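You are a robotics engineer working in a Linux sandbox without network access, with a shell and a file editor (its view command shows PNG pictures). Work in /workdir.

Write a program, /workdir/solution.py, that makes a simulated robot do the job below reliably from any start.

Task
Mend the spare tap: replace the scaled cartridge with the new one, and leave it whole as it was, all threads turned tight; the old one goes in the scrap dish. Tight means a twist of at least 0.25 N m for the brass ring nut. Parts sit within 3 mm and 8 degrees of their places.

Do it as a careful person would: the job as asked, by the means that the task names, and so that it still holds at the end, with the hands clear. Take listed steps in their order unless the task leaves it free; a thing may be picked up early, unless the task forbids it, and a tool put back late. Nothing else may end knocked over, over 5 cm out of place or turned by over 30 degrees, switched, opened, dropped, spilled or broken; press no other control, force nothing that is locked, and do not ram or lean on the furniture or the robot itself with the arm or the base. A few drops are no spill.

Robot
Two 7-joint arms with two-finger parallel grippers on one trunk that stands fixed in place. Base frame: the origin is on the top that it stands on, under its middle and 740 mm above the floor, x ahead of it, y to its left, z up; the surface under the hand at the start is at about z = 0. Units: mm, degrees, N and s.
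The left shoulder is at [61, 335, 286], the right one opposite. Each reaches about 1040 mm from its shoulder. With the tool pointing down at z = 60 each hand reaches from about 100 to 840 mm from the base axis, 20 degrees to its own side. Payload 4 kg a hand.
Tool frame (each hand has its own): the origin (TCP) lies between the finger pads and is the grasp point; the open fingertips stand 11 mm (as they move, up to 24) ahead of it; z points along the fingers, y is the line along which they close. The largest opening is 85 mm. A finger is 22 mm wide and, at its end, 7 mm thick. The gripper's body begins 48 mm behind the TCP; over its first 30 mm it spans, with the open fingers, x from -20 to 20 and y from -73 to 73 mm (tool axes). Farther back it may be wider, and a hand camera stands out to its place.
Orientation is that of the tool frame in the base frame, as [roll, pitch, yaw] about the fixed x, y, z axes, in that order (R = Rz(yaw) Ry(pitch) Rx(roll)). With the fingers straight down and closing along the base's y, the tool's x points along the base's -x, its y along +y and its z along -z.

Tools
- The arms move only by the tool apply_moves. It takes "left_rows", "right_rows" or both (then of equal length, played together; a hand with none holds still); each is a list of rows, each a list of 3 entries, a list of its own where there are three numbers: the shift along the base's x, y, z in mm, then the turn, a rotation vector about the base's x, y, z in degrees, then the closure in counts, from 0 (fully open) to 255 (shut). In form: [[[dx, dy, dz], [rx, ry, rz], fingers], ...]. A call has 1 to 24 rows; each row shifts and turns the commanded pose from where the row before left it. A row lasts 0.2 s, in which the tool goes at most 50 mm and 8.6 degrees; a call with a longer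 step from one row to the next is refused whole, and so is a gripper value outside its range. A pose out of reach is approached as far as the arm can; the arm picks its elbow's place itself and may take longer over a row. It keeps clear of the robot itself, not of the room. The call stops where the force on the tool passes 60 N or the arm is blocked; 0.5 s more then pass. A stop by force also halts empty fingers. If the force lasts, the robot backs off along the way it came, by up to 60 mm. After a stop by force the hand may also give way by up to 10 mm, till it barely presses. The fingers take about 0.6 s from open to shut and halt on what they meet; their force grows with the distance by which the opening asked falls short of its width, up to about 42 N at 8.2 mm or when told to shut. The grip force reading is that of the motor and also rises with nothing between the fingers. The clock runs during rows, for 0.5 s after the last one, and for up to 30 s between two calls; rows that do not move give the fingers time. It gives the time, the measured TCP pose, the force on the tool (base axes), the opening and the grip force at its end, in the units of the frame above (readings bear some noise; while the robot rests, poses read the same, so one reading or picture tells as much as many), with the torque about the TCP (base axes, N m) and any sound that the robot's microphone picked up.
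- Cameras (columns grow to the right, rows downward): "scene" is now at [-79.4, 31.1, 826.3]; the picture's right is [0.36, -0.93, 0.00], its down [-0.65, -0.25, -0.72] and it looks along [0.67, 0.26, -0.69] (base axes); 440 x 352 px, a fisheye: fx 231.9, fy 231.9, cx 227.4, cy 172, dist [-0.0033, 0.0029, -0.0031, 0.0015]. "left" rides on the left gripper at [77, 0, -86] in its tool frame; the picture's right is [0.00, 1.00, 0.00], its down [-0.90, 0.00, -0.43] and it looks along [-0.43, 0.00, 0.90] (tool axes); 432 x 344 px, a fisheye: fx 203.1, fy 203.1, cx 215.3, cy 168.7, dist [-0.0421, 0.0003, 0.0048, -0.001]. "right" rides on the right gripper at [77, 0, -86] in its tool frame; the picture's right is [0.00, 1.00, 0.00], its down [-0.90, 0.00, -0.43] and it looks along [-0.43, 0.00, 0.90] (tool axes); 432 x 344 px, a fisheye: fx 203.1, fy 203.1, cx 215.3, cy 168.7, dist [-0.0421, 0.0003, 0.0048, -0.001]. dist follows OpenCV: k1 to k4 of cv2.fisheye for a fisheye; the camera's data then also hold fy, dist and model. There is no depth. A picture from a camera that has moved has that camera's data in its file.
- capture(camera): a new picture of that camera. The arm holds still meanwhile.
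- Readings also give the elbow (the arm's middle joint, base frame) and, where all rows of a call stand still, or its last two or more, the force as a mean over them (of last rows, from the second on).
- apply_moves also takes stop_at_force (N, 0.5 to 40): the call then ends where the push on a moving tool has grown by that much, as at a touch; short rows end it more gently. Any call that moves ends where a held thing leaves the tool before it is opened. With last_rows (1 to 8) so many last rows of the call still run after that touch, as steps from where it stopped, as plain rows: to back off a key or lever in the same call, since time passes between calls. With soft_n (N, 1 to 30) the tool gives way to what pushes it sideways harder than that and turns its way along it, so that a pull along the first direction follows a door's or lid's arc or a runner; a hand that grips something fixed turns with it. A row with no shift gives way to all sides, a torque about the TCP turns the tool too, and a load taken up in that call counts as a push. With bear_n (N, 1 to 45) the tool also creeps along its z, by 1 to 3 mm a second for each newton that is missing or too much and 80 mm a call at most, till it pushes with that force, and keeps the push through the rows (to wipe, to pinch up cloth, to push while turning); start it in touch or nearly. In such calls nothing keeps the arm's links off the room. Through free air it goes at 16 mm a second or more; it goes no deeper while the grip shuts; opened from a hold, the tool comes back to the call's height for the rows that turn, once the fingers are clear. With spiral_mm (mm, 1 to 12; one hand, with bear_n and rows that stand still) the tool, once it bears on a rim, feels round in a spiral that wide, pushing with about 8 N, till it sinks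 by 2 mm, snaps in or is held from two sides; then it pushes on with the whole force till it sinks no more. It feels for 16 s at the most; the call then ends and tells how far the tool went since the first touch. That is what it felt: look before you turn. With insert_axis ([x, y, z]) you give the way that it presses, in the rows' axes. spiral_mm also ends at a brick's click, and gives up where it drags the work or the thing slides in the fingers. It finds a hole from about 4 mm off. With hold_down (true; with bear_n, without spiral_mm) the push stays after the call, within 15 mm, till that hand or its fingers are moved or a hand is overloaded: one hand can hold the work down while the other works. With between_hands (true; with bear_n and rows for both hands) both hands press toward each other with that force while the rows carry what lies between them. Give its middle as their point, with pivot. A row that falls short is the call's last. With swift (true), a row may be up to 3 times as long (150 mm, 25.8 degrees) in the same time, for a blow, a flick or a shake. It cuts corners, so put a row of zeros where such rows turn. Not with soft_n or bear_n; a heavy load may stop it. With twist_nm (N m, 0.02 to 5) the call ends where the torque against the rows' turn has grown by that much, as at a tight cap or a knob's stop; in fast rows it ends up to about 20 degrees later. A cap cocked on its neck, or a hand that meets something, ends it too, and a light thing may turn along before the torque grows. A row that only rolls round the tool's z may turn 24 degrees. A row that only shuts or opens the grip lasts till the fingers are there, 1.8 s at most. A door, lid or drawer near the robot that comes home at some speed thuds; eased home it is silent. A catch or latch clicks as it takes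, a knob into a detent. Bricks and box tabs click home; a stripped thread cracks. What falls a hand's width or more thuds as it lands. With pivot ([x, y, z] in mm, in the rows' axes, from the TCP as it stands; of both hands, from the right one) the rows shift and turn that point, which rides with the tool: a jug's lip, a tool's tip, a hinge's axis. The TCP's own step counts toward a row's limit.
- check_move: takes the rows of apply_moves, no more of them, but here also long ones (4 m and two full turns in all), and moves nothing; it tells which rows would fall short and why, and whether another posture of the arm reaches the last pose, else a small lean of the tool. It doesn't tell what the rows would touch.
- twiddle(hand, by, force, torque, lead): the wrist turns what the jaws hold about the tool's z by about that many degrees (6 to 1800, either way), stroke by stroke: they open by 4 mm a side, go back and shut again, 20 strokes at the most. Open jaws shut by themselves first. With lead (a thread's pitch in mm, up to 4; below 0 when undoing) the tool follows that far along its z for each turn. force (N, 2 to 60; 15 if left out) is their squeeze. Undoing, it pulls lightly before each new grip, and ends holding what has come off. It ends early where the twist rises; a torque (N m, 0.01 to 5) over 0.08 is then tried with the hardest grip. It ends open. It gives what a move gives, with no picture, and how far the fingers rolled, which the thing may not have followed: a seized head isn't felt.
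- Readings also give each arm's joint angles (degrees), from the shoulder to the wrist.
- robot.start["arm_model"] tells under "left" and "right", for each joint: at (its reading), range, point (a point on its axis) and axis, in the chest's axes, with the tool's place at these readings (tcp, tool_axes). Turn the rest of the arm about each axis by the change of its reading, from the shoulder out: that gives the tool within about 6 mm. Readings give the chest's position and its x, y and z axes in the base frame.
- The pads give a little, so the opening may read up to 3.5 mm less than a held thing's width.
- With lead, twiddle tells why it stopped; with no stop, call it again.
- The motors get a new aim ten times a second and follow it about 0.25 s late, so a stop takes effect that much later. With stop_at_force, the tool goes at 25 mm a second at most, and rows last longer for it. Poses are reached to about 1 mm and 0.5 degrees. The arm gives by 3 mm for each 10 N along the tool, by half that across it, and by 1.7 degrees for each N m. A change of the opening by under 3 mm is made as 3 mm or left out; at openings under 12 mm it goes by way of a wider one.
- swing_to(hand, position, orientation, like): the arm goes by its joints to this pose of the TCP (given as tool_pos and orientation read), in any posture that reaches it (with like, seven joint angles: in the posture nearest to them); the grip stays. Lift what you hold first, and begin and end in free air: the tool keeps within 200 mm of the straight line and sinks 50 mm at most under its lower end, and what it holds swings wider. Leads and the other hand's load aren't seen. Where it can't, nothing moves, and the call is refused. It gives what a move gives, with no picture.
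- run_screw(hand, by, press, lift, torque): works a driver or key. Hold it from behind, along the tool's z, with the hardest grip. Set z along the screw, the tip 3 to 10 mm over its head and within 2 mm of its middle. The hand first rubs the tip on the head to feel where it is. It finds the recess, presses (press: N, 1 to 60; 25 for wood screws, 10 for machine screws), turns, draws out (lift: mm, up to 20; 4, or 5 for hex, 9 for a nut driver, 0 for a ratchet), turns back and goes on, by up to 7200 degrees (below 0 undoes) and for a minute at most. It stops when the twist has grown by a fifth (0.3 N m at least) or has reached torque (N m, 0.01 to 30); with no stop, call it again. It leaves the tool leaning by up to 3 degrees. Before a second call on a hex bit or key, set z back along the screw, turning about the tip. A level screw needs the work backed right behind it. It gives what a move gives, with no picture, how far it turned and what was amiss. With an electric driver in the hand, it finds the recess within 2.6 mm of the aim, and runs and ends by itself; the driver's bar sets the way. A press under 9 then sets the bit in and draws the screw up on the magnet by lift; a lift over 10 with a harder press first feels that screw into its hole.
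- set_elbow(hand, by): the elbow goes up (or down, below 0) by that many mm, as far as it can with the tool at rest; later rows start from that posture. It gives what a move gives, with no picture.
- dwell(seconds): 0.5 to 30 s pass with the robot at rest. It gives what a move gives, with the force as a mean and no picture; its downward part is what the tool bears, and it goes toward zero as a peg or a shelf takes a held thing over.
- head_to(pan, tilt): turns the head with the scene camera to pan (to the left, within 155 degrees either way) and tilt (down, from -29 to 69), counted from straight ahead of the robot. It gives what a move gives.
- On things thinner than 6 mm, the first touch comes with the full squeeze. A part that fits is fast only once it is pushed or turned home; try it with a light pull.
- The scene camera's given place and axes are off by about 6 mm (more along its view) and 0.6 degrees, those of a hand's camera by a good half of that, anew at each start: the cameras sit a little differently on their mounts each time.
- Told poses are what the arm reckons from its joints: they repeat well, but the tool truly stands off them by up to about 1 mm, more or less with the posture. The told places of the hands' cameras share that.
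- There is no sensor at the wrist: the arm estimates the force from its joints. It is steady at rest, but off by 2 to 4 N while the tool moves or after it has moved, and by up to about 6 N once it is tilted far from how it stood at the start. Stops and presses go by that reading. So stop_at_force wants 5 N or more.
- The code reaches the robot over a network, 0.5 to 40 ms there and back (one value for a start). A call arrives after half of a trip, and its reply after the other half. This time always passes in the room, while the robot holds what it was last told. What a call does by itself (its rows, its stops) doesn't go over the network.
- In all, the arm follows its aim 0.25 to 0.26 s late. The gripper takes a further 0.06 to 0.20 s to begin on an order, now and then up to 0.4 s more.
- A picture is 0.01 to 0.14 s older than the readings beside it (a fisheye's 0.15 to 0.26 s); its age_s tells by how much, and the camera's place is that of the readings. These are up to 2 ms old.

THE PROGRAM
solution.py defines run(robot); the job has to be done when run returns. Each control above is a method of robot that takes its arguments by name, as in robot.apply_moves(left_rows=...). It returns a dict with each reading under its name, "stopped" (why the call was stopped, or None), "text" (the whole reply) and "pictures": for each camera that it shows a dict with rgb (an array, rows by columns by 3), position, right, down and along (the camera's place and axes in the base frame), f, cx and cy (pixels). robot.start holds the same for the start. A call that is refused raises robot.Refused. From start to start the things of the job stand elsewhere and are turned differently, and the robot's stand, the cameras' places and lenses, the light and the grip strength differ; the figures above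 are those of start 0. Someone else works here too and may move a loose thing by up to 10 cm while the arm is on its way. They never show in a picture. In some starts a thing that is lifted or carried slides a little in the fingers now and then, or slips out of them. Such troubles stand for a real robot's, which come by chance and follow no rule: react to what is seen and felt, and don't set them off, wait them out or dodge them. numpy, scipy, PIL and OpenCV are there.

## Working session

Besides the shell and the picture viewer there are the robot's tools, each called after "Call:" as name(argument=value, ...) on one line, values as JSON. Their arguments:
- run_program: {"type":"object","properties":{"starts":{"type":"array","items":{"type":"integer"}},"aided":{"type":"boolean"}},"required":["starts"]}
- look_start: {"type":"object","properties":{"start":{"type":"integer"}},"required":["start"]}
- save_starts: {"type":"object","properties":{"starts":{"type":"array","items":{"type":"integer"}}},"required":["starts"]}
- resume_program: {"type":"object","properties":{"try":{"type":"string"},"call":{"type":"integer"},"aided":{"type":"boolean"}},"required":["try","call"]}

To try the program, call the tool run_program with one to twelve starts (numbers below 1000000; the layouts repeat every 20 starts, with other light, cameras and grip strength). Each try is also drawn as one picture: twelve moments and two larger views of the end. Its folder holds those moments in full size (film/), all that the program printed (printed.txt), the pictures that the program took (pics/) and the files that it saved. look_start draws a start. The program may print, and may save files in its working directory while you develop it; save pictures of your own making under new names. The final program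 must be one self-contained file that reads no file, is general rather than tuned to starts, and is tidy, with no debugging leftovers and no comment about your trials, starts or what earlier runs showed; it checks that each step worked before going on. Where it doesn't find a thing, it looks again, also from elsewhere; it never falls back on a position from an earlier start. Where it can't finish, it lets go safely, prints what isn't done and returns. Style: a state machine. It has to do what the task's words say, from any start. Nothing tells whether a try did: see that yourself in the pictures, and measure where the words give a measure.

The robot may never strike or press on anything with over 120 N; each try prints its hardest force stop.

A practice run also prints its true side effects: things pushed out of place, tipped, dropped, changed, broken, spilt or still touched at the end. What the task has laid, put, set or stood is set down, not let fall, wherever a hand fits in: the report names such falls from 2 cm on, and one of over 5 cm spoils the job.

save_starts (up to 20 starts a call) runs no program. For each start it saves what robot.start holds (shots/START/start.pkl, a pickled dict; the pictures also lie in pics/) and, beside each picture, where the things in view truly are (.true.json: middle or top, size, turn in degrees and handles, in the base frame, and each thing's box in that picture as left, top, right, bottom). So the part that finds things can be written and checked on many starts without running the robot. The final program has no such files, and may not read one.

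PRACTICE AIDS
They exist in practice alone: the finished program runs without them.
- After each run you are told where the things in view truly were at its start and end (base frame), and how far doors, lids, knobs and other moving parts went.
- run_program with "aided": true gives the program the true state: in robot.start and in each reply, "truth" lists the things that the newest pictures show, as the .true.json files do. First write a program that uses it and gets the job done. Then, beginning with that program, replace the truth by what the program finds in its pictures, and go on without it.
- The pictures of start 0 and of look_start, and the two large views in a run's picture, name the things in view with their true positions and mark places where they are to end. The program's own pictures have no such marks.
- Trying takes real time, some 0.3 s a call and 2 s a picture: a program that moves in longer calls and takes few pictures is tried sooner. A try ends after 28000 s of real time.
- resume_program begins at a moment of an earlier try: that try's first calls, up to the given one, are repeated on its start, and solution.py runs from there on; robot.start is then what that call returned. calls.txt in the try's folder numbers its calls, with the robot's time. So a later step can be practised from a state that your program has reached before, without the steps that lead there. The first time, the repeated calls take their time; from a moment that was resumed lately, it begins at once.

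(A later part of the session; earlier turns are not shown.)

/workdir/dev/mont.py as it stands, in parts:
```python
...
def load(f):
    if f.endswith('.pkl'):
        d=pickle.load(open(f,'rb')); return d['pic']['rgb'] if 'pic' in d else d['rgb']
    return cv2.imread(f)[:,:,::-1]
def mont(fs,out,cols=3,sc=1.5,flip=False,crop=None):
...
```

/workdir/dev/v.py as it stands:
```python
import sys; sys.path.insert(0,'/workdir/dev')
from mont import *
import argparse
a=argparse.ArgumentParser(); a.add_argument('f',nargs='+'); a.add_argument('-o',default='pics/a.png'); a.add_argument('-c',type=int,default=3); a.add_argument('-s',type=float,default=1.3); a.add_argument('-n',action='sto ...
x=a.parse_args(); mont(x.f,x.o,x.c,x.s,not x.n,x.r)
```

View /workdir/start0/pics/000_scene.png

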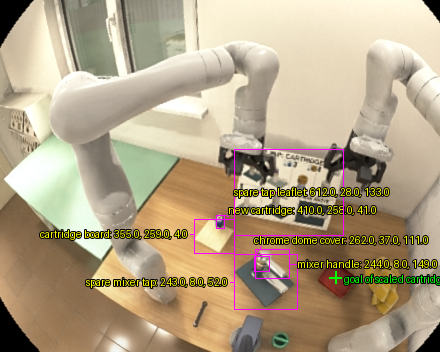

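```bash
cd /workdir && cat dev/mont.py && ls runs/016_start1 && python3 dev/v.py runs/016_start1/snap_0[1-9]*.pkl runs/016_start1/snap_1[0-2]*.pkl -o pics/a.png -c 4 -s 1.1 && python3 dev/v.py runs/016_start5/snap_0[1-9]*.pkl runs/016_start5/snap_1[0-2]*.pkl -o pics/b.png -c 4 -s 1.1 && python3 dev/v.py runs/016_start8/snap_0[1-9]*.pkl runs/016_start8/snap_1[0-2]*.pkl -o pics/c.png -c 4 -s 1.1
```

```text
import sys,glob,pickle,numpy as np,cv2
def load(f):
    if f.endswith('.pkl'):
        d=pickle.load(open(f,'rb')); return d['pic']['rgb'] if 'pic' in d else d['rgb']
    return cv2.imread(f)[:,:,::-1]
def mont(fs,out,cols=3,sc=1.5,flip=False,crop=None):
    ims=[]
    for f in fs:
        im=load(f) if isinstance(f,str) else f
        if crop: im=im[crop[1]:crop[3],crop[0]:crop[2]]
        if flip: im=im[::-1,::-1]
        im=cv2.resize(np.ascontiguousarray(im),None,fx=sc,fy=sc,interpolation=cv2.INTER_CUBIC)
        if isinstance(f,str): cv2.putText(im,f.split('/')[-1][:28],(3,14),0,0.5,(255,255,0),1)
        ims.append(im)
    h=max(i.shape[0] for i in ims); w=max(i.shape[1] for i in ims)
    rows=(len(ims)+cols-1)//cols
    M=np.zeros((h*rows,w*cols,3),np.uint8)
    for i,im in enumerate(ims): M[(i//cols)*h:(i//cols)*h+im.shape[0],(i%cols)*w:(i%cols)*w+im.shape[1]]=im
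    cv2.imwrite(out,M[:,:,::-1])
calls.txt
film
film.png
pics
printed.txt
snap_01_cal.pkl
snap_02_cal.pkl
snap_03_cal.pkl
snap_04_survey.pkl
snap_05_cal.pkl
snap_06_cal.pkl
snap_07_cal.pkl
snap_08_cal.pkl
snap_09_prehandle.pkl
snap_10_hhandle.pkl
snap_11_phandle.pkl
snap_12_phandle.pkl
snap_13_hdome.pkl
snap_14_press.pkl
snap_15_press.pkl
snap_16_press.pkl
solution.py
```

View /workdir/pics/a.png

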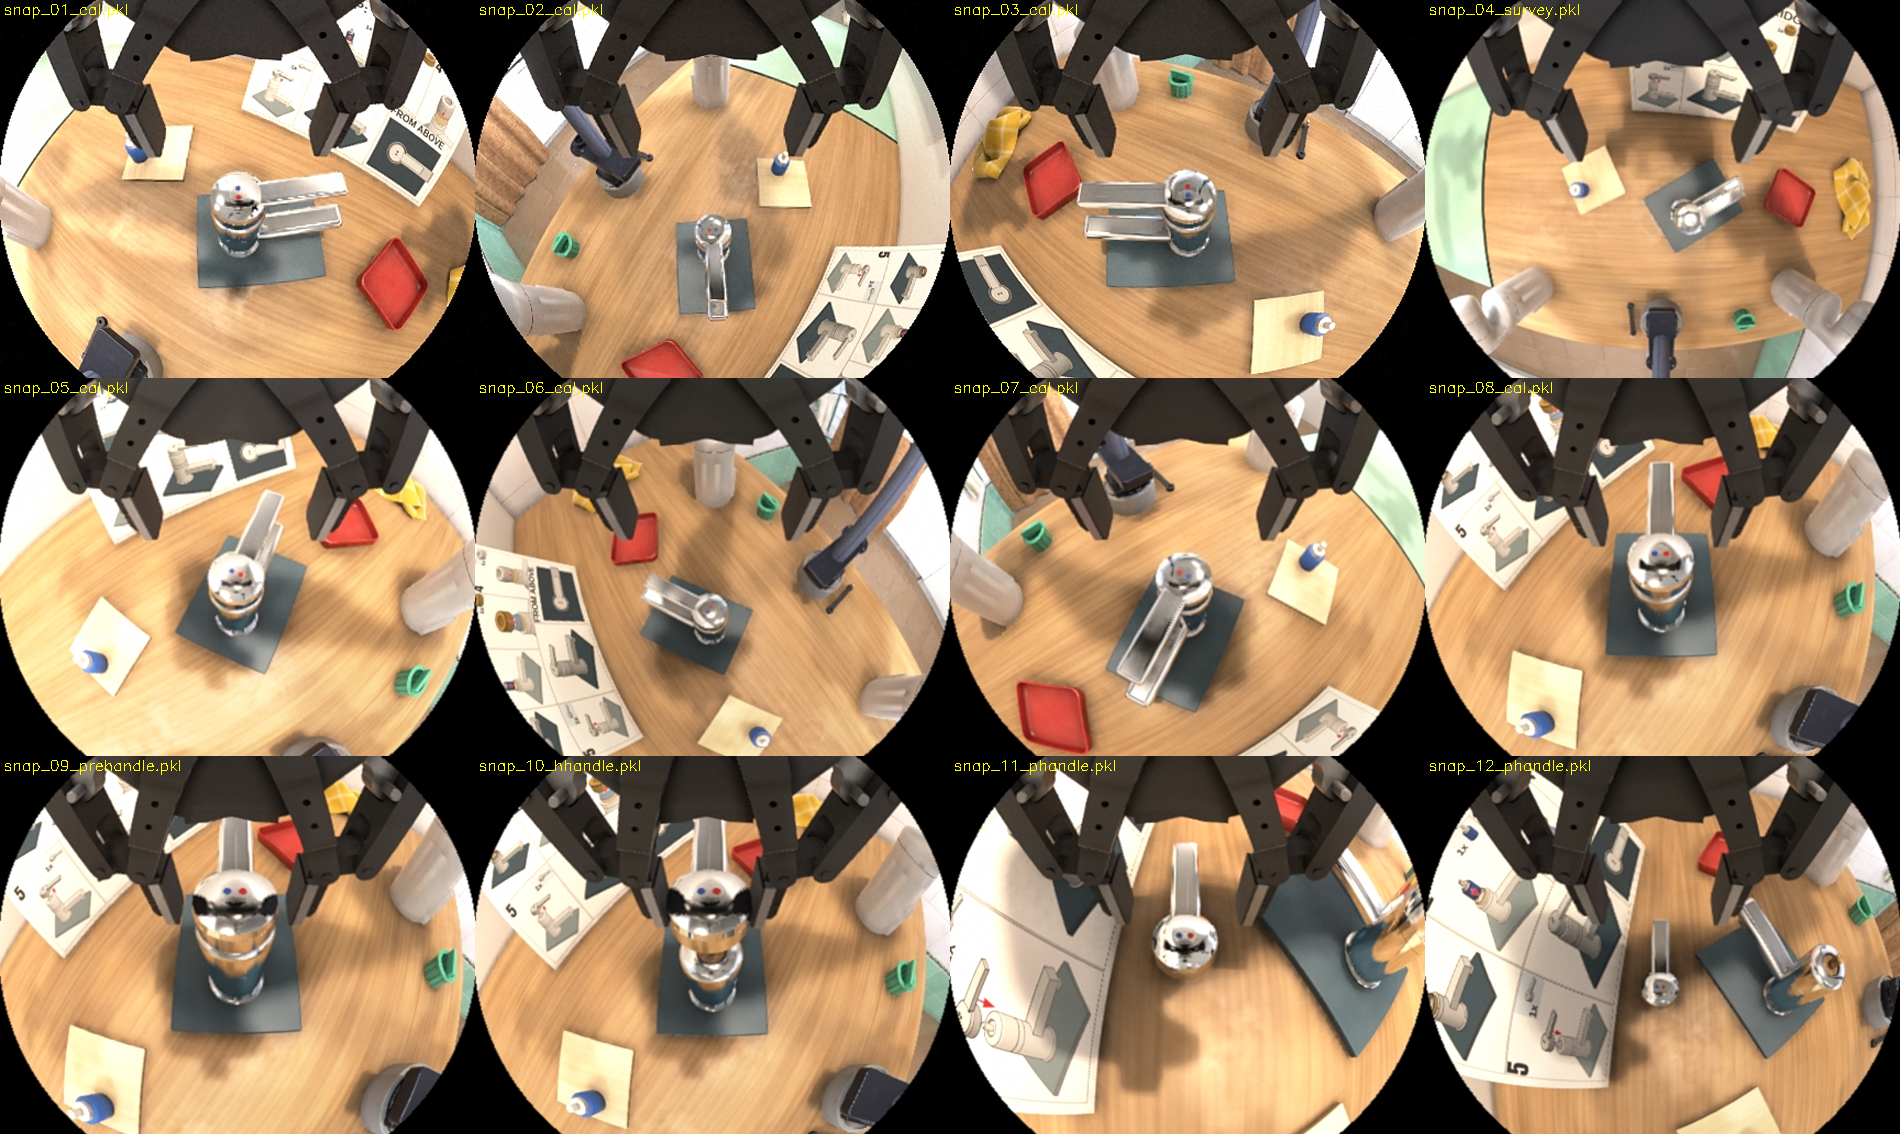

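View /workdir/pics/b.png

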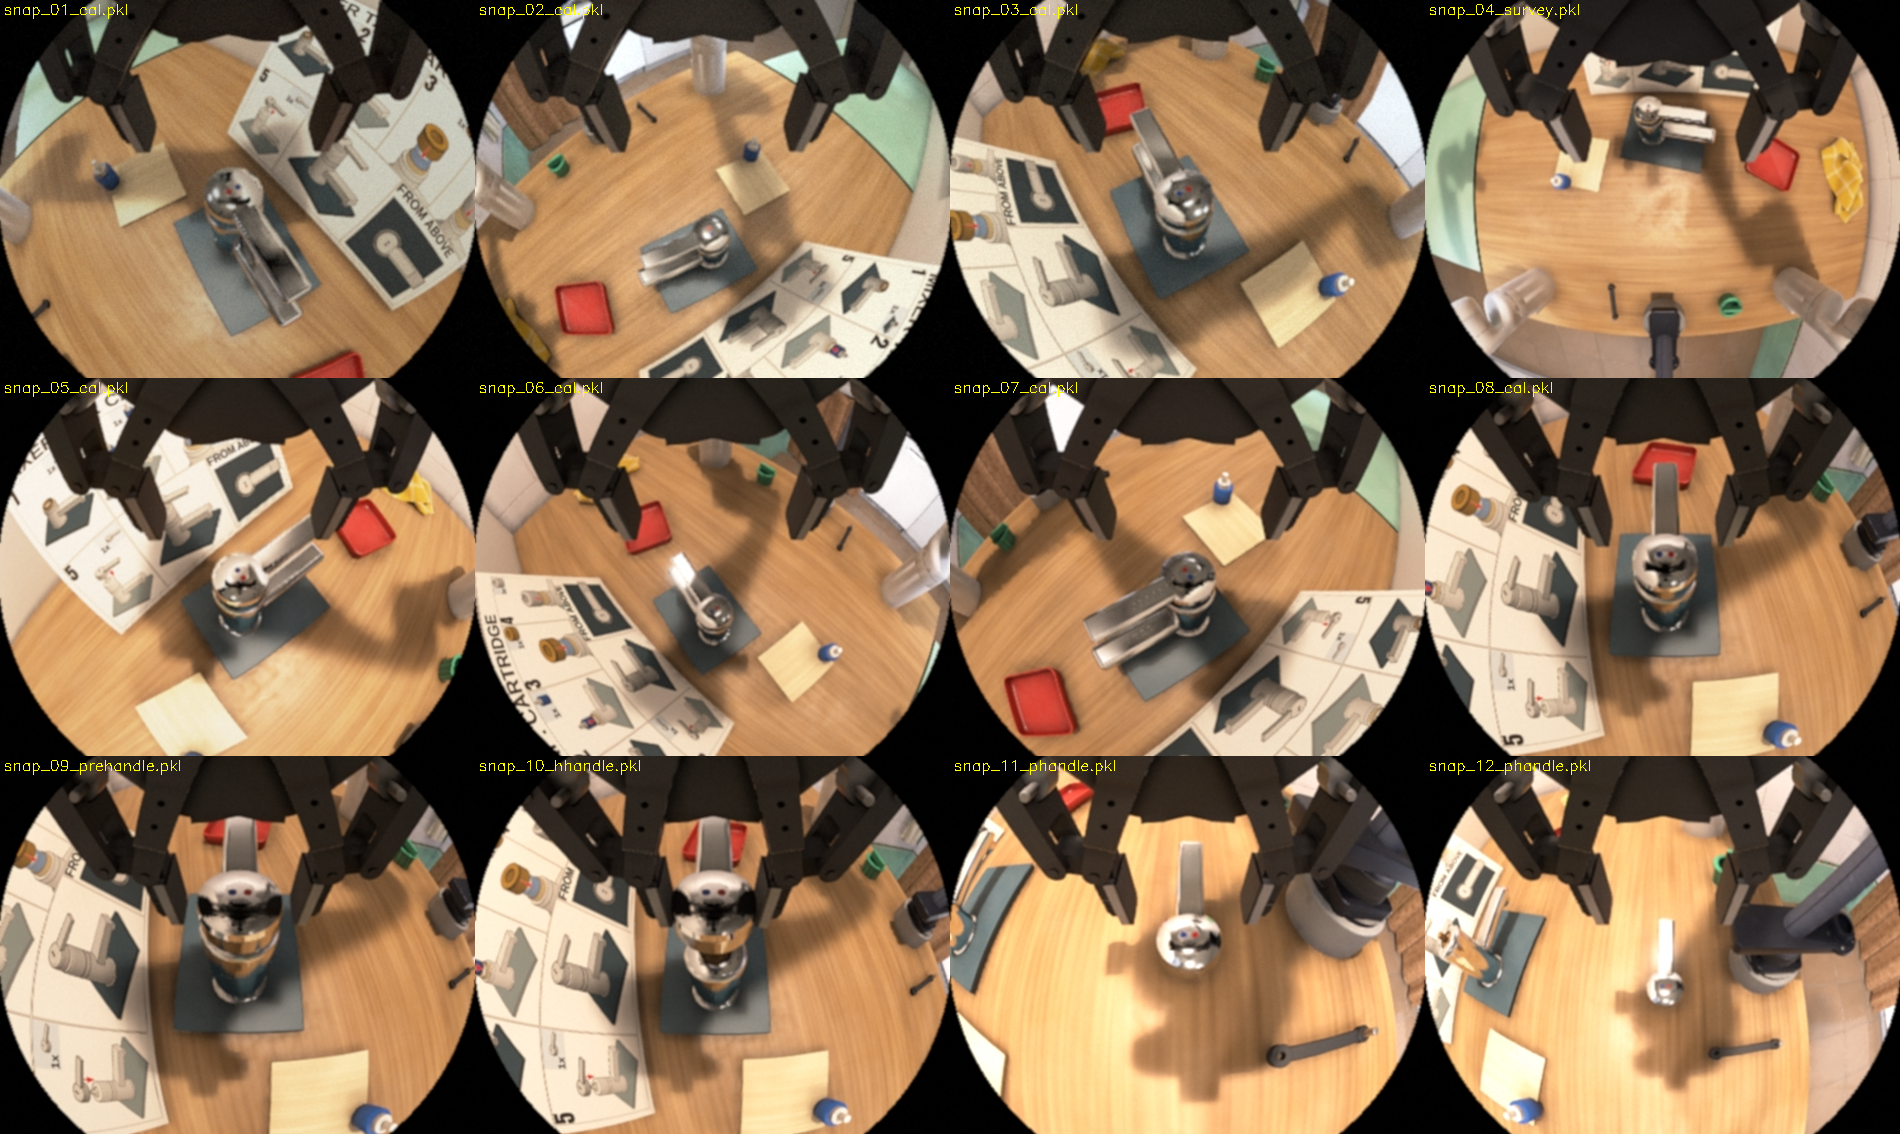

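View /workdir/pics/c.png

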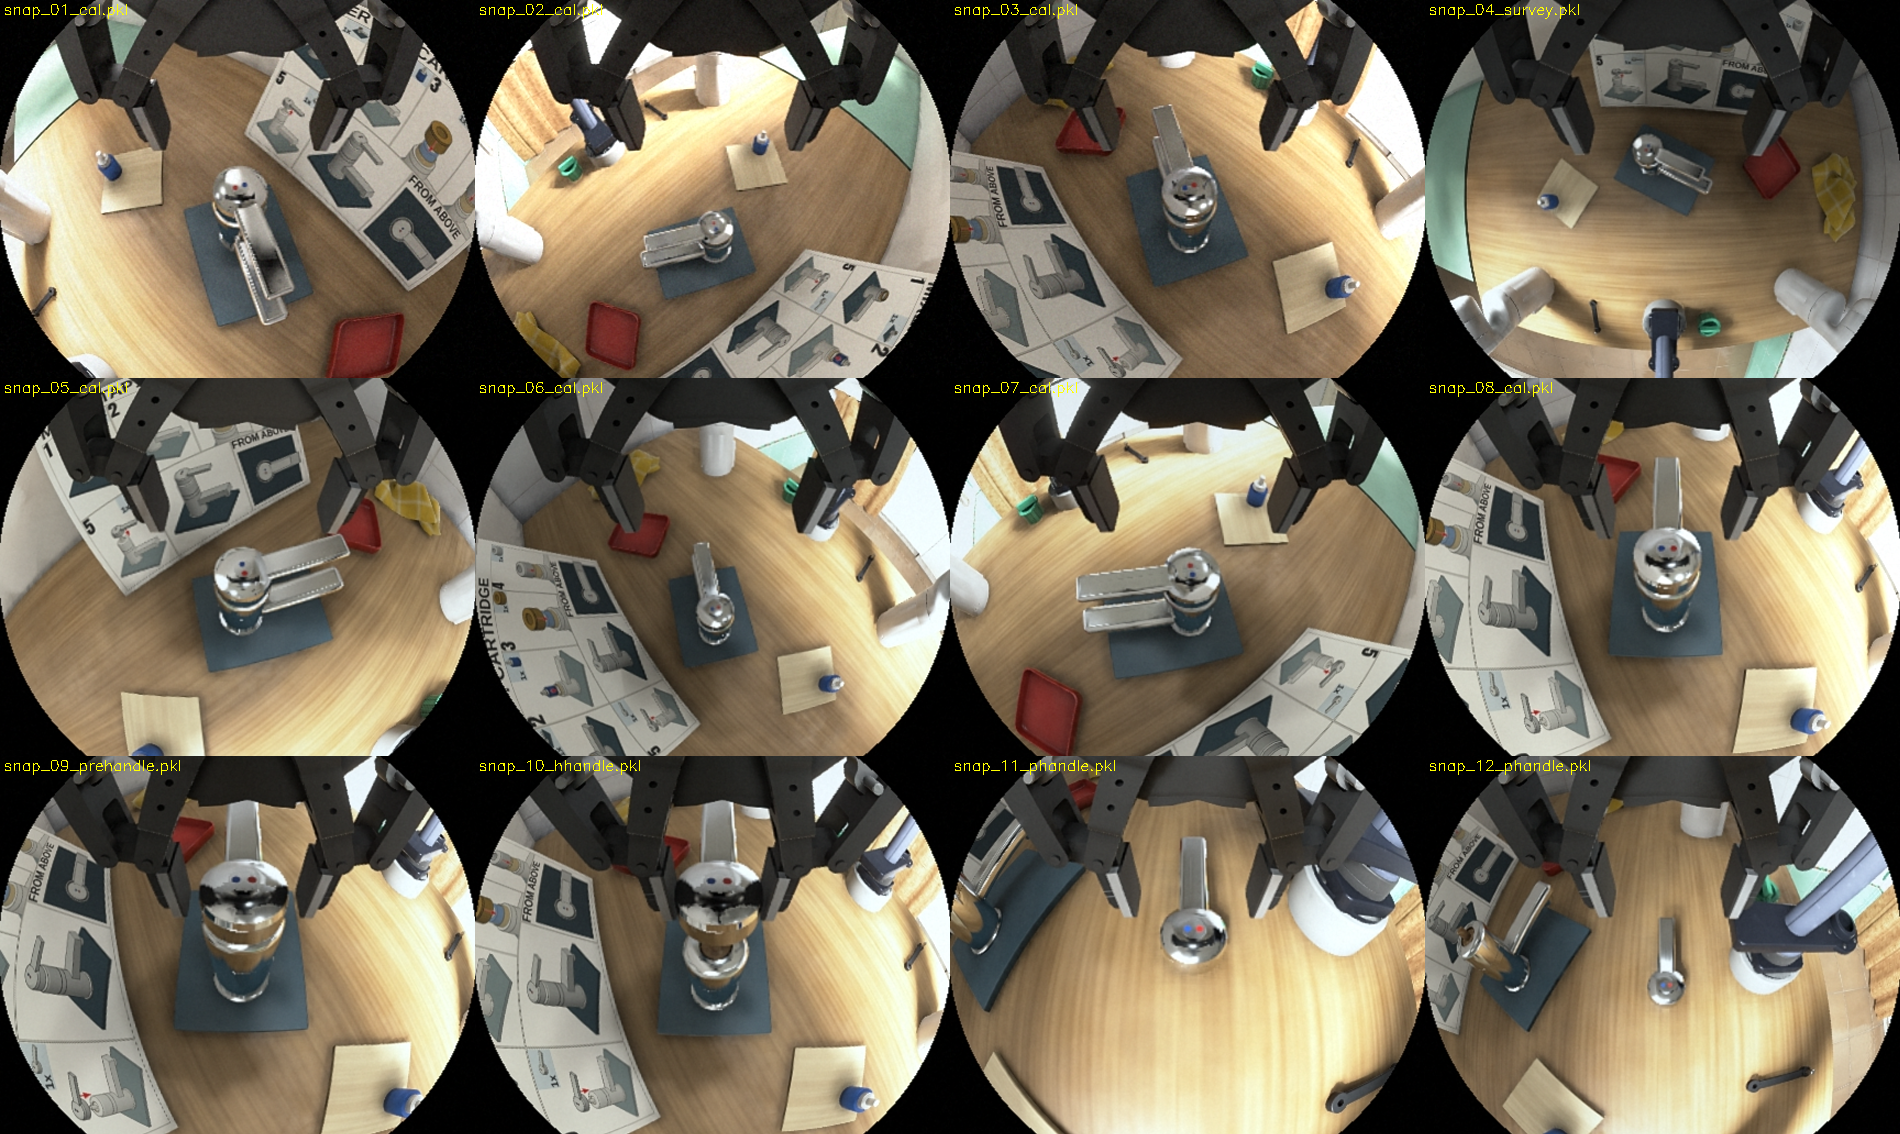

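```bash
cd /workdir && ls runs/00[235]*/snap* runs/01[0-5]*/snap* | sed 's/runs\///' | tr '\n' ' '; python3 dev/v.py runs/005_start0/snap*.pkl runs/010_start0/snap*.pkl runs/011_start0/snap*.pkl -o pics/a.png -c 4 -s 1.1
```

```text
002_start0/snap_01_leaf.pkl 002_start0/snap_02_leaf.pkl 002_start0/snap_03_leaf.pkl 002_start0/snap_04_leaf.pkl 002_start0/snap_05_leaf.pkl 002_start0/snap_06_leaf.pkl 002_start0/snap_07_leaf.pkl 002_start0/snap_08_cart.pkl 002_start0/snap_09_cart.pkl 002_start0/snap_10_cart.pkl 002_start0/snap_11_tap.pkl 002_start0/snap_12_tap.pkl 002_start0/snap_13_tap.pkl 002_start0/snap_14_tap.pkl 003_start0/snap_01_pre.pkl 003_start0/snap_02_grip.pkl 003_start0/snap_03_pulled.pkl 003_start0/snap_04_up.pkl 003_start0/snap_05_side.pkl 003_start0/snap_06_side.pkl 003_start0/snap_07_top.pkl 005_start0/snap_01_side.pkl 005_start0/snap_02_top.pkl 005_start0/snap_03_above.pkl 005_start0/snap_04_grip.pkl 010_start0/snap_01_nut.pkl 010_start0/snap_02_old.pkl 010_start0/snap_03_old.pkl 010_start0/snap_04_oldgrip.pkl 010_start0/snap_05_bore.pkl 010_start0/snap_06_bore.pkl 010_start0/snap_07_bottom.pkl 011_start0/snap_01_new.pkl 012_start0/snap_01_nut.pkl 014_start0/snap_01_left.pkl 014_start0/snap_02_scene.pkl 014_start0/snap_03_left.pkl 015_start0/snap_01_left.pkl 
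```

View /workdir/pics/a.png

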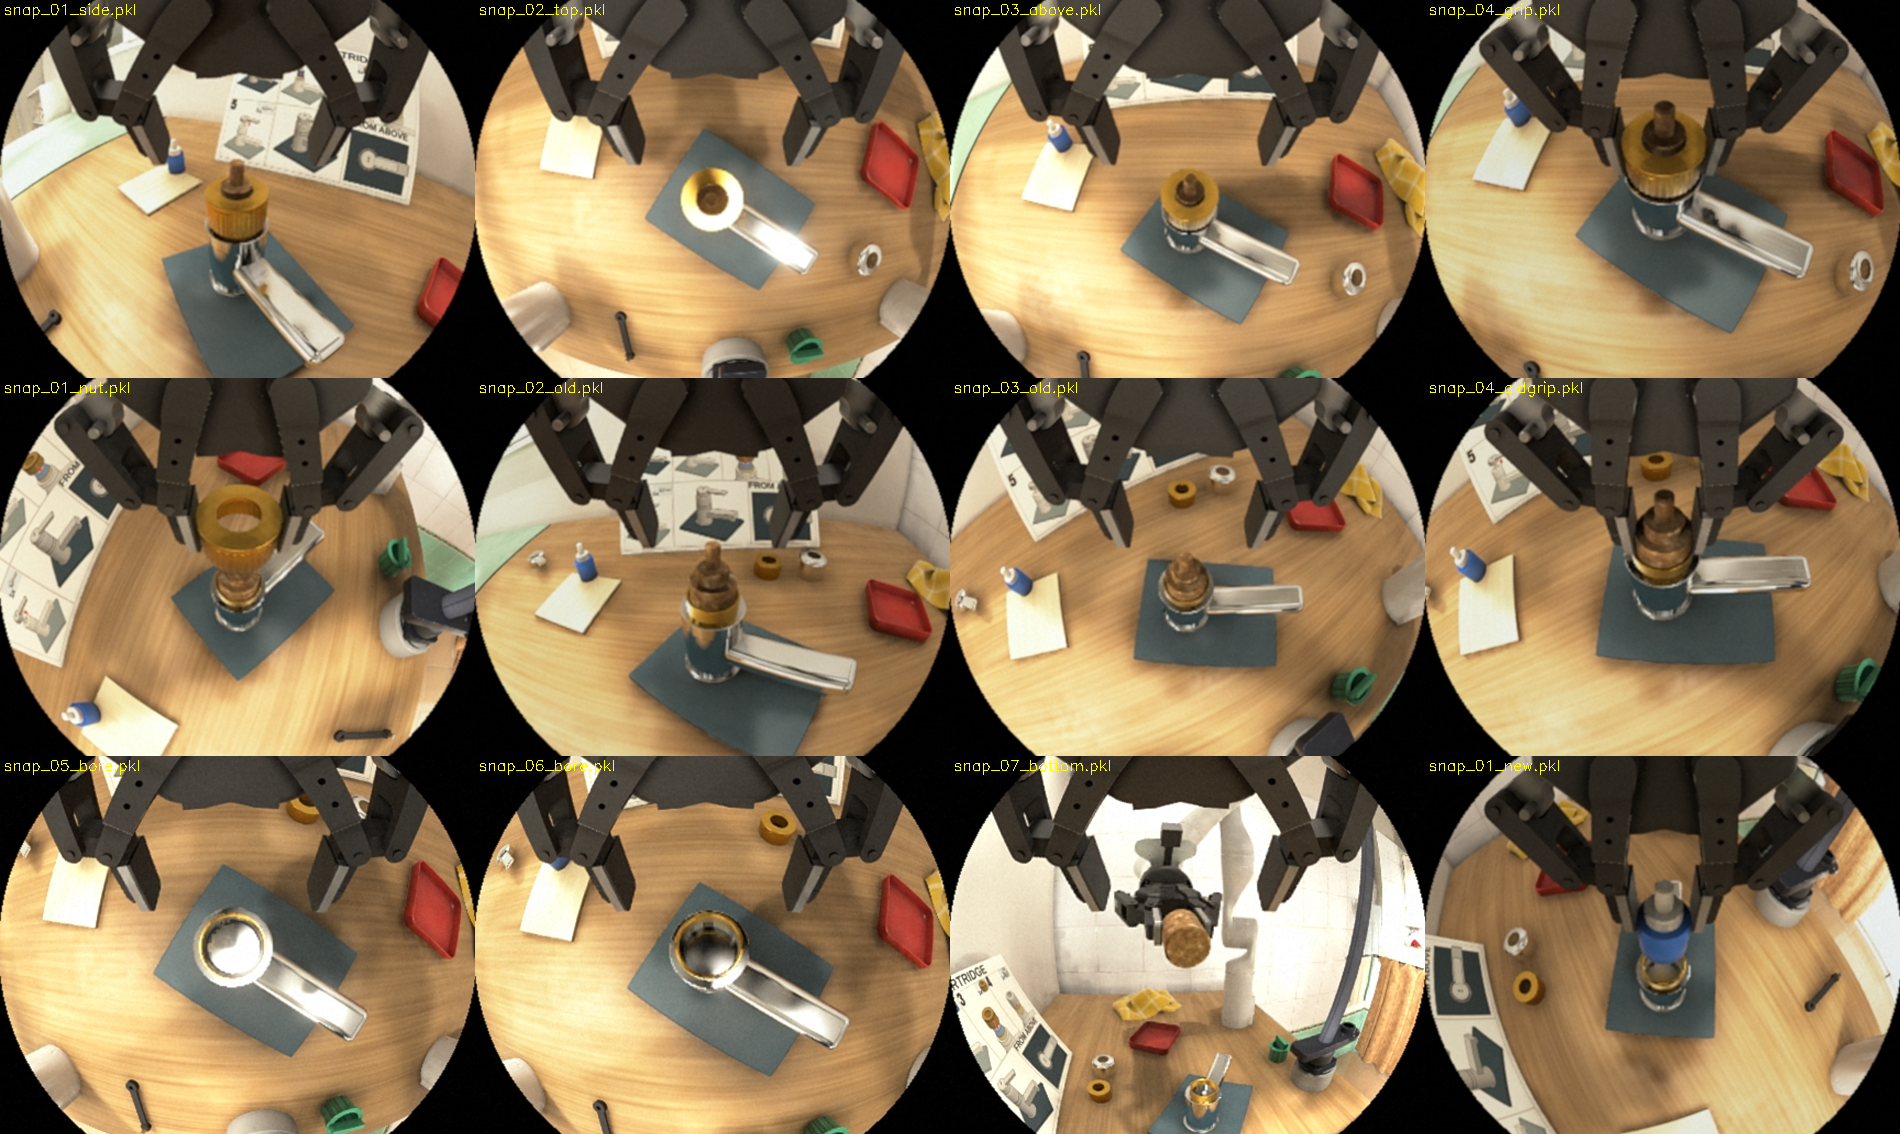

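```bash
cd /workdir && cat > dev/geo.py <<'EOF'
import numpy as np, cv2, pickle, json, glob
class View:
    def __init__(s,p,shift=np.zeros(3),turn=np.zeros(3)):
        s.rgb=p['rgb']; R=np.array([p['right'],p['down'],p['along']],float)
        U,_,V=np.linalg.svd(R); R=U@V
        s.pos=np.array(p['position'],float)+shift@R
        s.R=cv2.Rodrigues(np.radians(np.array(turn,float)))[0]@R
        s.f=np.array([p['f'],p.get('fy',p['f'])]); s.c=np.array([p['cx'],p['cy']]); s.k=np.array(p['dist'],float)
    def project(s,P):
        q=(np.asarray(P,float)-s.pos)@s.R.T
        r=np.hypot(q[...,0],q[...,1])+1e-9; t=np.arctan2(r,q[...,2]); t2=t*t
        d=t*(1+t2*(s.k[0]+t2*(s.k[1]+t2*(s.k[2]+t2*s.k[3]))))
        return q[...,:2]*(d/r)[...,None]*s.f+s.c
def top(v,x0=-100,x1=750,y0=-650,y1=550,res=2.5,z=0):
    X,Y=np.meshgrid(np.arange(x1,x0,-res),np.arange(y1,y0,-res),indexing='ij')
    uv=v.project(np.stack([X,Y,0*X+z],-1)).astype(np.float32)
    return cv2.remap(v.rgb,uv[...,0],uv[...,1],cv2.INTER_LINEAR)
def start(n): return pickle.load(open(f'/workdir/shots/{n}/start.pkl','rb'))
def struth(n):
    out={}
    for f in glob.glob(f'/workdir/shots/{n}/pics/*.true.json'):
        t=json.load(open(f)); t=t['things'] if isinstance(t,dict) else t
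        for x in t: out[x['name']]=x
    return out
EOF
cat > dev/t1.py <<'EOF'
import sys; sys.path.insert(0,'dev')
from geo import *; from mont import mont
ims=[]
for n in (1,5,8):
    s=start(n)
    for c in ('scene','left','right'): ims.append(top(View(s['pictures'][c])))
    d=pickle.load(open(f'runs/016_start{n}/snap_04_survey.pkl','rb')); ims.append(top(View(d['pic'])))
mont(ims,'pics/a.png',4,1)
for n in range(20):
    T=struth(n); s=start(n)
    g=lambda k:(T[k]['centre'][:2] if 'centre' in T[k] else T[k].get('top'),T[k].get('yaw')) if k in T else None
    print(n,g('spare mixer tap'),T['mixer handle']['yaw'],'leaf',g('spare tap leaflet'),'new',g('new cartridge'),'dish',[g(k) for k in T if 'dish' in k], np.round(s['left_tool_pos']),np.round(s['right_tool_pos']))
print(T.keys())
EOF
python3 dev/t1.py
```

```text
0 ([243.0, 8.0], -122.0) -122.0 leaf ([612.0, 28.0], -84.0) new ([410.0, 258.0], -110.0) dish [([318.0, -264.0, 4.0], -115.0)] [347. 145. 394.] [ 359. -114.  453.]
1 ([279.0, -74.0], -59.0) -59.0 leaf ([575.0, -144.0], -94.0) new ([307.0, 182.0], -118.0) dish [([292.0, -314.0], -117.0)] [457.  47. 363.] [ 373. -269.  355.]
2 ([291.0, 27.0], -116.0) -116.0 leaf ([531.0, 58.0], -90.0) new ([267.0, 287.0], 57.0) dish [([300.0, -264.0], -80.0)] [330. 180. 417.] [364. -96. 366.]
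3 ([212.0, 24.0], -42.0) -42.0 leaf ([523.0, -42.0], -87.0) new ([256.0, 199.0], 129.0) dish [([313.0, -220.0], -94.0)] [326. 188. 452.] [364. -99. 384.]
4 ([249.0, 45.0], -119.0) -119.0 leaf ([640.0, -57.0], -87.0) new ([401.0, 278.0], -140.0) dish [([388.0, -219.0], -87.0)] [397. 232. 391.] [ 358. -115.  367.]
5 ([430.0, -9.0], -101.0) -101.0 leaf None new ([328.0, 231.0], -155.0) dish [([377.0, -261.0], -115.0)] [331. 179. 422.] [ 346. -146.  431.]
6 ([393.0, -23.0], -127.0) -127.0 leaf ([629.0, -50.0], -91.0) new ([463.0, 235.0], 105.0) dish [([339.0, -325.0], -117.0)] [428. 168. 352.] [ 321. -196.  386.]
7 ([188.0, -14.0], -132.0) -132.0 leaf ([564.0, -93.0], -82.0) new ([308.0, 241.0], 139.0) dish [([299.0, -288.0], -67.0)] [422. 182. 360.] [ 338. -165.  422.]
8 ([351.0, -3.0], -117.0) -117.0 leaf ([591.0, -60.0], -92.0) new ([278.0, 265.0], -152.0) dish [([363.0, -252.0], -53.0)] [353. 130. 451.] [ 429. -165.  343.]
9 ([401.0, -9.0], -61.0) -61.0 leaf None new ([418.0, 193.0], -103.0) dish [([354.0, -232.0], -72.0)] [351. 135. 452.] [ 356. -122.  442.]
10 ([288.0, 24.0], -106.0) -106.0 leaf ([612.0, 40.0], -98.0) new ([405.0, 217.0], 113.0) dish [([344.0, -238.0], -86.0)] [406. 216. 359.] [ 351. -134.  410.]
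11 ([271.0, 34.0], -57.0) -57.0 leaf ([614.0, 16.0], -91.0) new ([481.0, 168.0], 62.0) dish [([330.0, -275.0], -84.0)] [338. 167. 403.] [ 427. -171.  364.]
12 ([355.0, -12.0], -46.0) -46.0 leaf ([599.0, -41.0], -90.0) new ([305.0, 198.0], 48.0) dish [([284.0, -234.0], -125.0)] [333. 174. 424.] [ 423. -180.  345.]
13 ([281.0, -19.0], -133.0) -133.0 leaf ([527.0, 52.0], -93.0) new ([210.0, 259.0], 58.0) dish [([269.0, -252.0], -60.0)] [418. 191. 352.] [ 420. -186.  348.]
14 ([293.0, 24.0], -40.0) -40.0 leaf ([530.0, -6.0], -92.0) new ([252.0, 250.0], -112.0) dish [([286.0, -271.0], -83.0)] [331. 178. 434.] [ 446. -110.  323.]
15 ([213.0, 18.0], -125.0) -125.0 leaf ([578.0, -27.0], -95.0) new ([253.0, 209.0], -136.0) dish [([361.0, -231.0], -108.0)] [331. 178. 414.] [ 363. -101.  419.]
16 ([275.0, 36.0], -152.0) -152.0 leaf ([621.0, -44.0], -85.0) new ([417.0, 232.0], 115.0) dish [([412.0, -253.0], -84.0)] [420. 186. 348.] [366. -87. 387.]
17 ([391.0, -108.0], -71.0) -71.0 leaf ([617.0, -119.0], -95.0) new ([356.0, 189.0], -159.0) dish [([345.0, -324.0], -86.0)] [542.  45. 357.] [ 356. -290.  382.]
18 ([230.0, 44.0], -90.0) -90.0 leaf ([570.0, -68.0], -86.0) new ([323.0, 254.0], 90.0) dish [([362.0, -189.0], -109.0)] [434. 327. 357.] [455. -70. 406.]
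19 ([394.0, -9.0], -91.0) -91.0 leaf ([616.0, -63.0], -85.0) new ([367.0, 237.0], -178.0) dish [([356.0, -202.0], -112.0)] [352. 133. 375.] [ 416. -196.  368.]
dict_keys(['spare mixer tap', 'new cartridge', 'chrome dome cover', 'mixer handle', 'scrap dish', 'spare tap leaflet', 'cartridge board'])
```

View /workdir/pics/a.png

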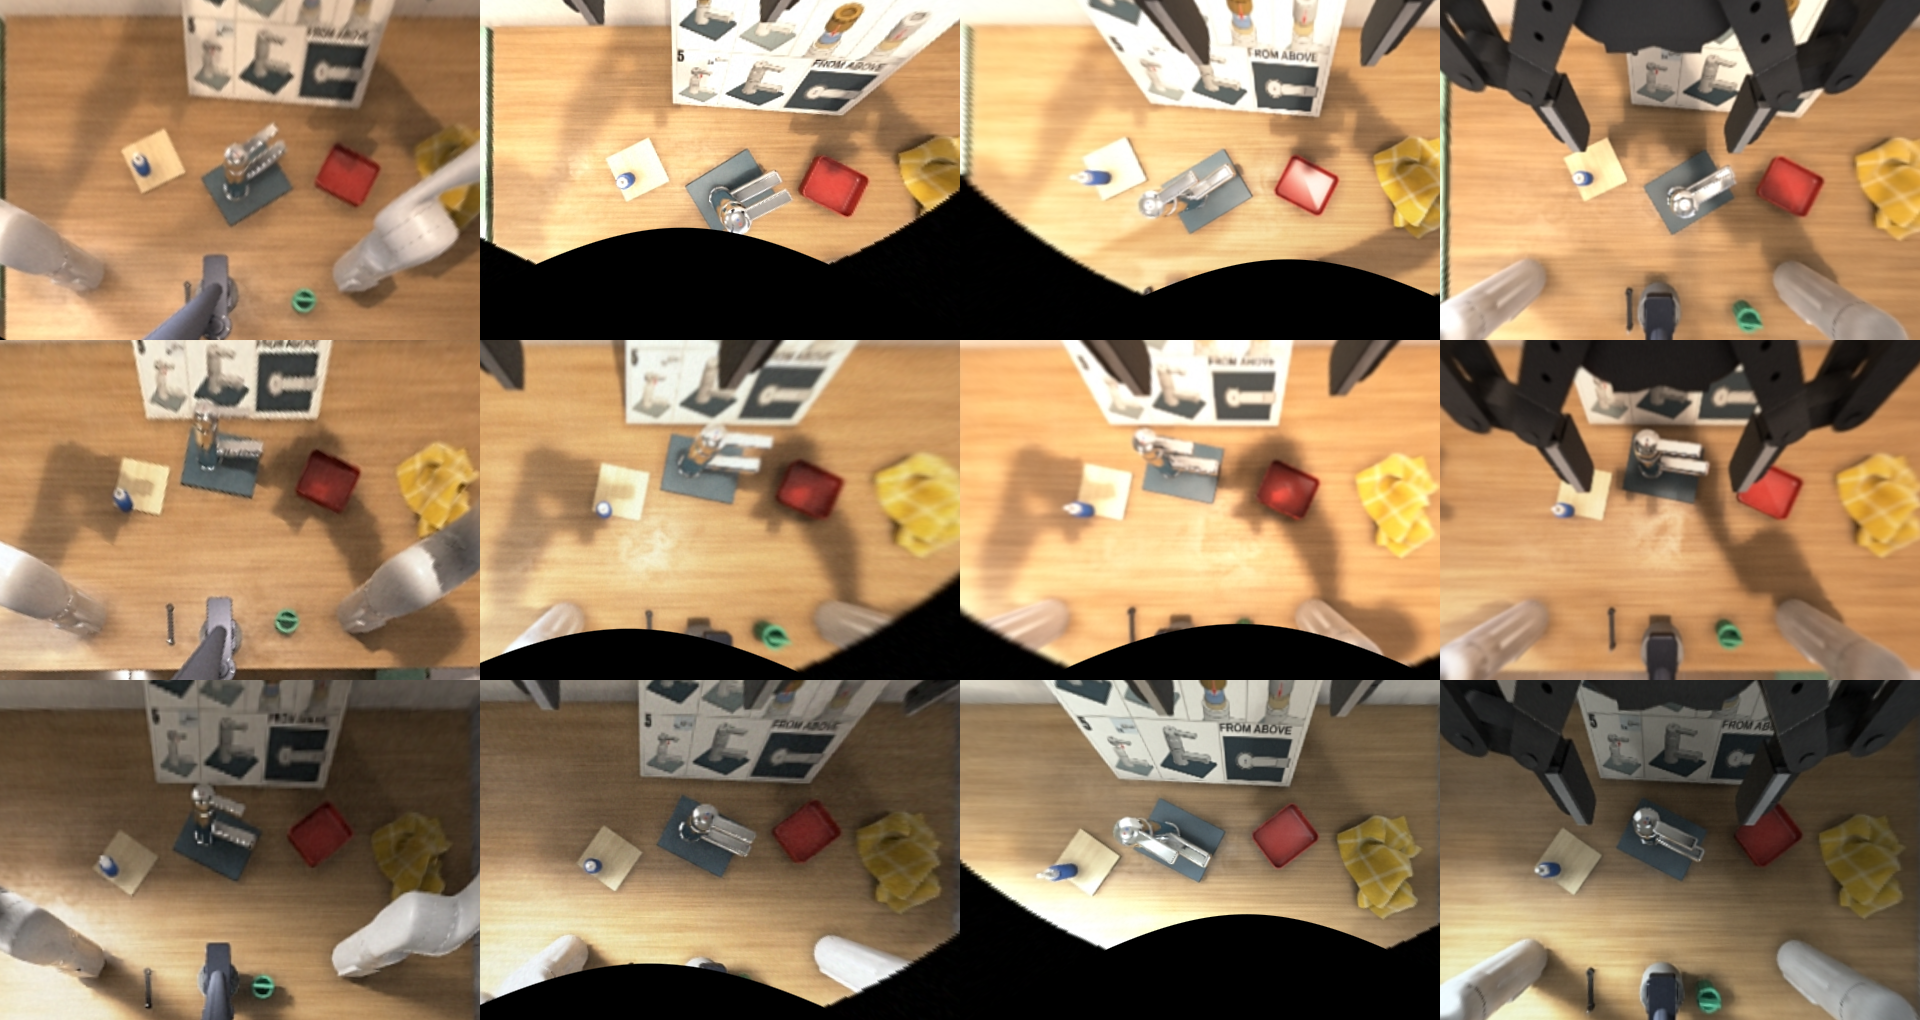

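```bash
cd /workdir && cat > dev/t2.py <<'EOF'
import sys; sys.path.insert(0,'dev')
from geo import *; from mont import mont
import matplotlib; matplotlib.use('Agg'); import matplotlib.pyplot as plt
fig,ax=plt.subplots(1,2,figsize=(16,8))
for n in range(20):
    s=start(n); T=struth(n)
    for c in ('scene','left','right'):
        v=View(s['pictures'][c]); im=cv2.GaussianBlur(v.rgb.astype(np.float32),(0,0),0.8)+6
        def samp(P):
            uv=v.project(P).astype(np.float32); ok=(uv[:,0]>5)&(uv[:,0]<425)&(uv[:,1]>5)&(uv[:,1]<338)
            x=cv2.remap(im,uv[:,:1].copy(),uv[:,1:].copy(),cv2.INTER_LINEAR)[:,0][ok]
            return np.c_[np.log(x[:,0]/x[:,1]),np.log(x[:,1]/x[:,2]),x.mean(1)]
        rng=np.random.default_rng(0)
        W=samp(np.c_[rng.uniform(80,480,600),rng.uniform(-400,400,600),np.zeros(600)]); m=np.median(W,0)
        def box(k,sx,sy,z,N=12):
            t=T[k]; a=np.radians(t['yaw']); R=np.array([[np.cos(a),np.sin(a)],[-np.sin(a),np.cos(a)]])
            return samp(np.c_[np.c_[rng.uniform(-sx,sx,N),rng.uniform(-sy,sy,N)]@R+t['centre'][:2],np.full(N,z)])
        for x,col in ((W[:60],'orange'),(box('spare mixer tap',85,60,9),'teal'),(box('scrap dish',40,40,4),'red'),(box('cartridge board',50,50,8),'y'),(box('new cartridge',12,12,30,6),'b')):
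            ax[0].scatter(x[:,0],x[:,1],s=3,c=col); ax[1].scatter(x[:,0]/m[0],x[:,1]/m[1],s=3,c=col)
        ax[0].scatter(m[0],m[1],s=20,c='k')
ax[0].grid(); ax[1].grid(); ax[1].set_xlim(-3,6); ax[1].set_ylim(-2.5,3); plt.tight_layout(); plt.savefig('pics/a.png',dpi=90)
EOF
python3 dev/t2.py
```

```text
Traceback (most recent call last):
  File "/workdir/dev/t2.py", line 3, in <module>
    import matplotlib; matplotlib.use('Agg'); import matplotlib.pyplot as plt
    ^^^^^^^^^^^^^^^^^
ModuleNotFoundError: No module named 'matplotlib'
```

View /workdir/pics/a.png

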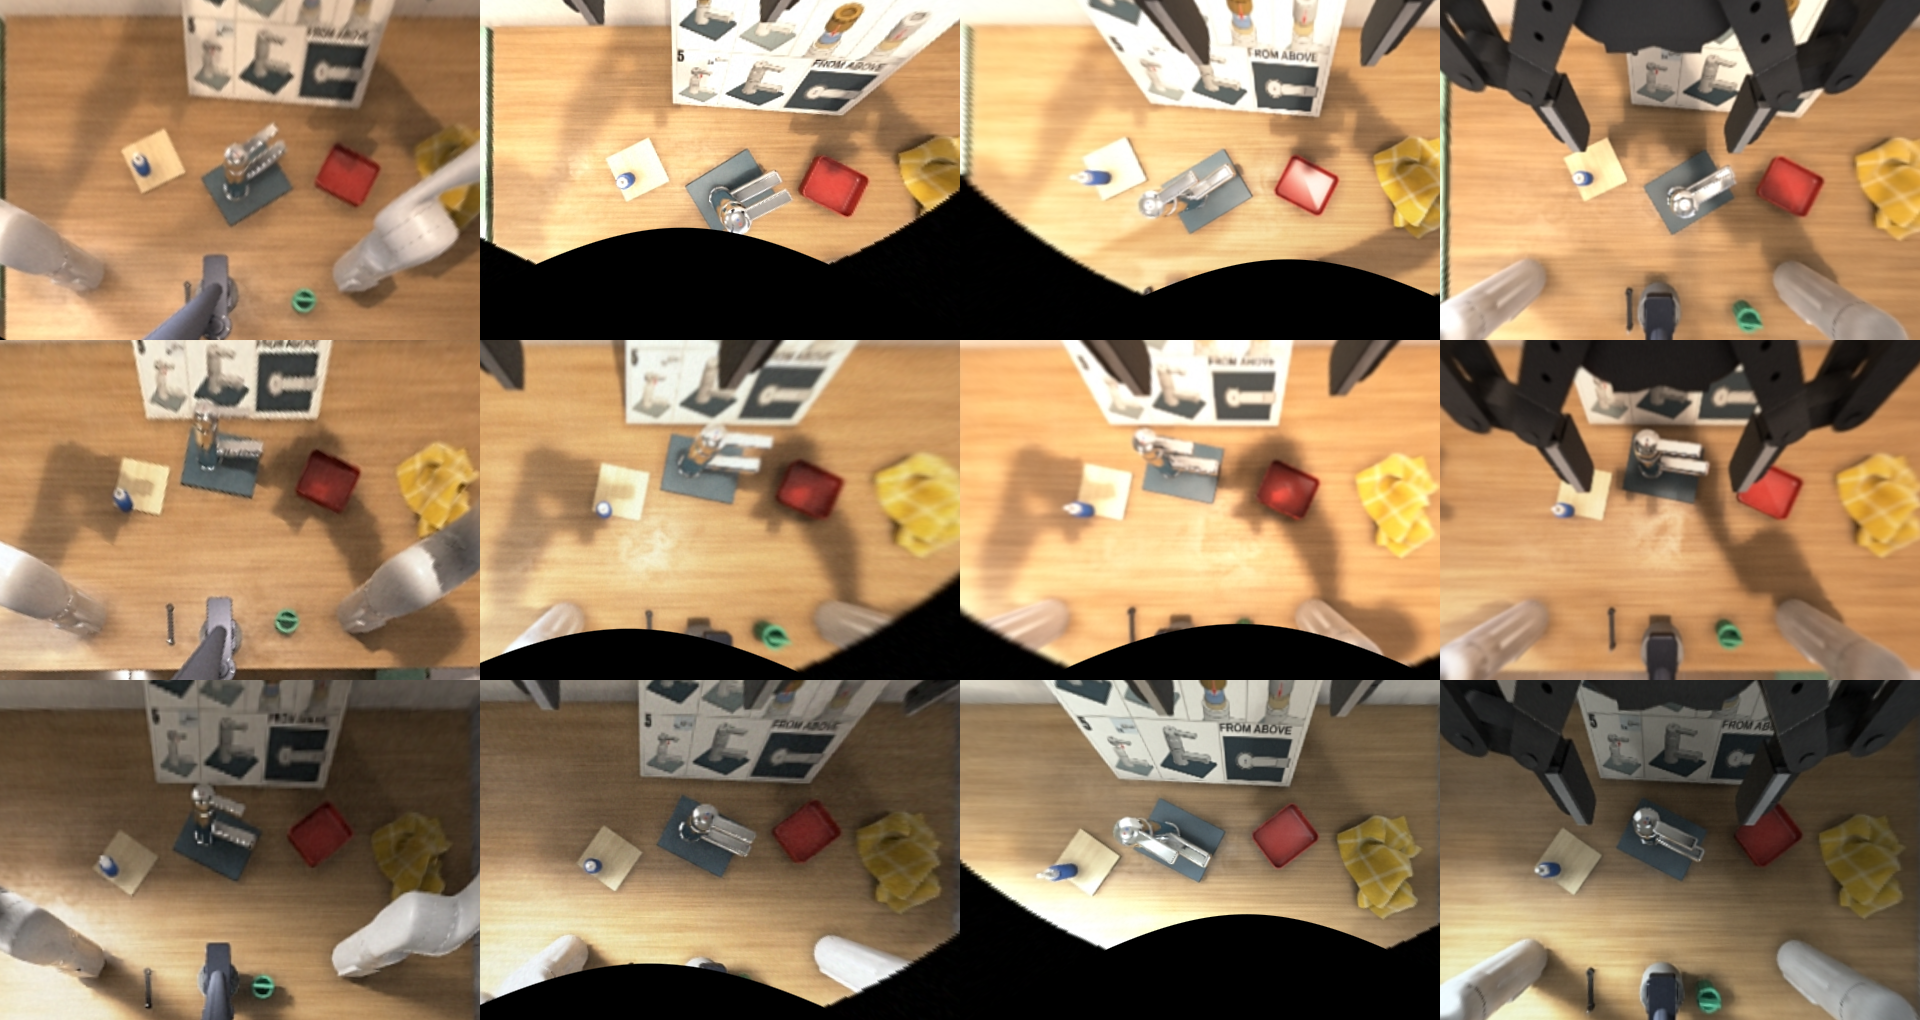

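```bash
cd /workdir && cat > dev/plot.py <<'EOF'
import numpy as np, cv2
class Plot:
    def __init__(s,x0,x1,y0,y1,w=900,h=700,dx=0.2,dy=0.2):
        s.b=(x0,x1,y0,y1); s.w,s.h=w,h; s.im=np.full((h,w,3),255,np.uint8)
        for x in np.arange(np.ceil(x0/dx)*dx,x1,dx): p=s.px(x,y0); cv2.line(s.im,(p[0],0),(p[0],h),(220,220,220)); cv2.putText(s.im,f'{x:.1f}',(p[0],h-4),0,0.4,(0,0,0))
        for y in np.arange(np.ceil(y0/dy)*dy,y1,dy): p=s.px(x0,y); cv2.line(s.im,(0,p[1]),(w,p[1]),(220,220,220)); cv2.putText(s.im,f'{y:.1f}',(2,p[1]),0,0.4,(0,0,0))
    def px(s,x,y): x0,x1,y0,y1=s.b; return int((x-x0)/(x1-x0)*s.w),int((y1-y)/(y1-y0)*s.h)
    def dots(s,X,Y,rgb,r=1):
        for x,y in zip(X,Y): cv2.circle(s.im,s.px(x,y),r,rgb[::-1],-1)
    def save(s,f): cv2.imwrite(f,s.im)
EOF
sed -i 's/^import matplotlib.*/from plot import Plot/; s/^fig,ax=.*/P=Plot(-1.2,2.0,-1.3,1.8,1000,850)/; s/ax\[0\].scatter(x\[:,0\],x\[:,1\],s=3,c=col);.*/P.dots(x[:,0],x[:,1],col)/; s/ax\[0\].scatter(m.*/P.dots([m[0]],[m[1]],(0,0,0),2)/; s/^ax\[0\].grid.*/P.save("pics\/a.png")/' dev/t2.py && sed -i "s/'orange'/(255,140,0)/; s/'teal'/(0,140,140)/; s/'red'/(255,0,0)/; s/'y')/(0,200,0))/; s/'b')/(0,0,255))/" dev/t2.py && python3 dev/t2.py
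```

```text
Traceback (most recent call last):
  File "/workdir/dev/t2.py", line 18, in <module>
    for x,col in ((W[:60],(255,140,0)),(box('spare mixer tap',85,60,9),(0,140,140)),(box('scrap dish',40,40,4),(255,0,0)),(box('cartridge board',50,50,8),(0,200,0)),(box('new cartridge',12,12,30,6),(0,0,255))):
                                                                                     ~~~^^^^^^^^^^^^^^^^^^^^^^
  File "/workdir/dev/t2.py", line 17, in box
    return samp(np.c_[np.c_[rng.uniform(-sx,sx,N),rng.uniform(-sy,sy,N)]@R+t['centre'][:2],np.full(N,z)])
                                                                           ~^^^^^^^^^^
KeyError: 'centre'
```

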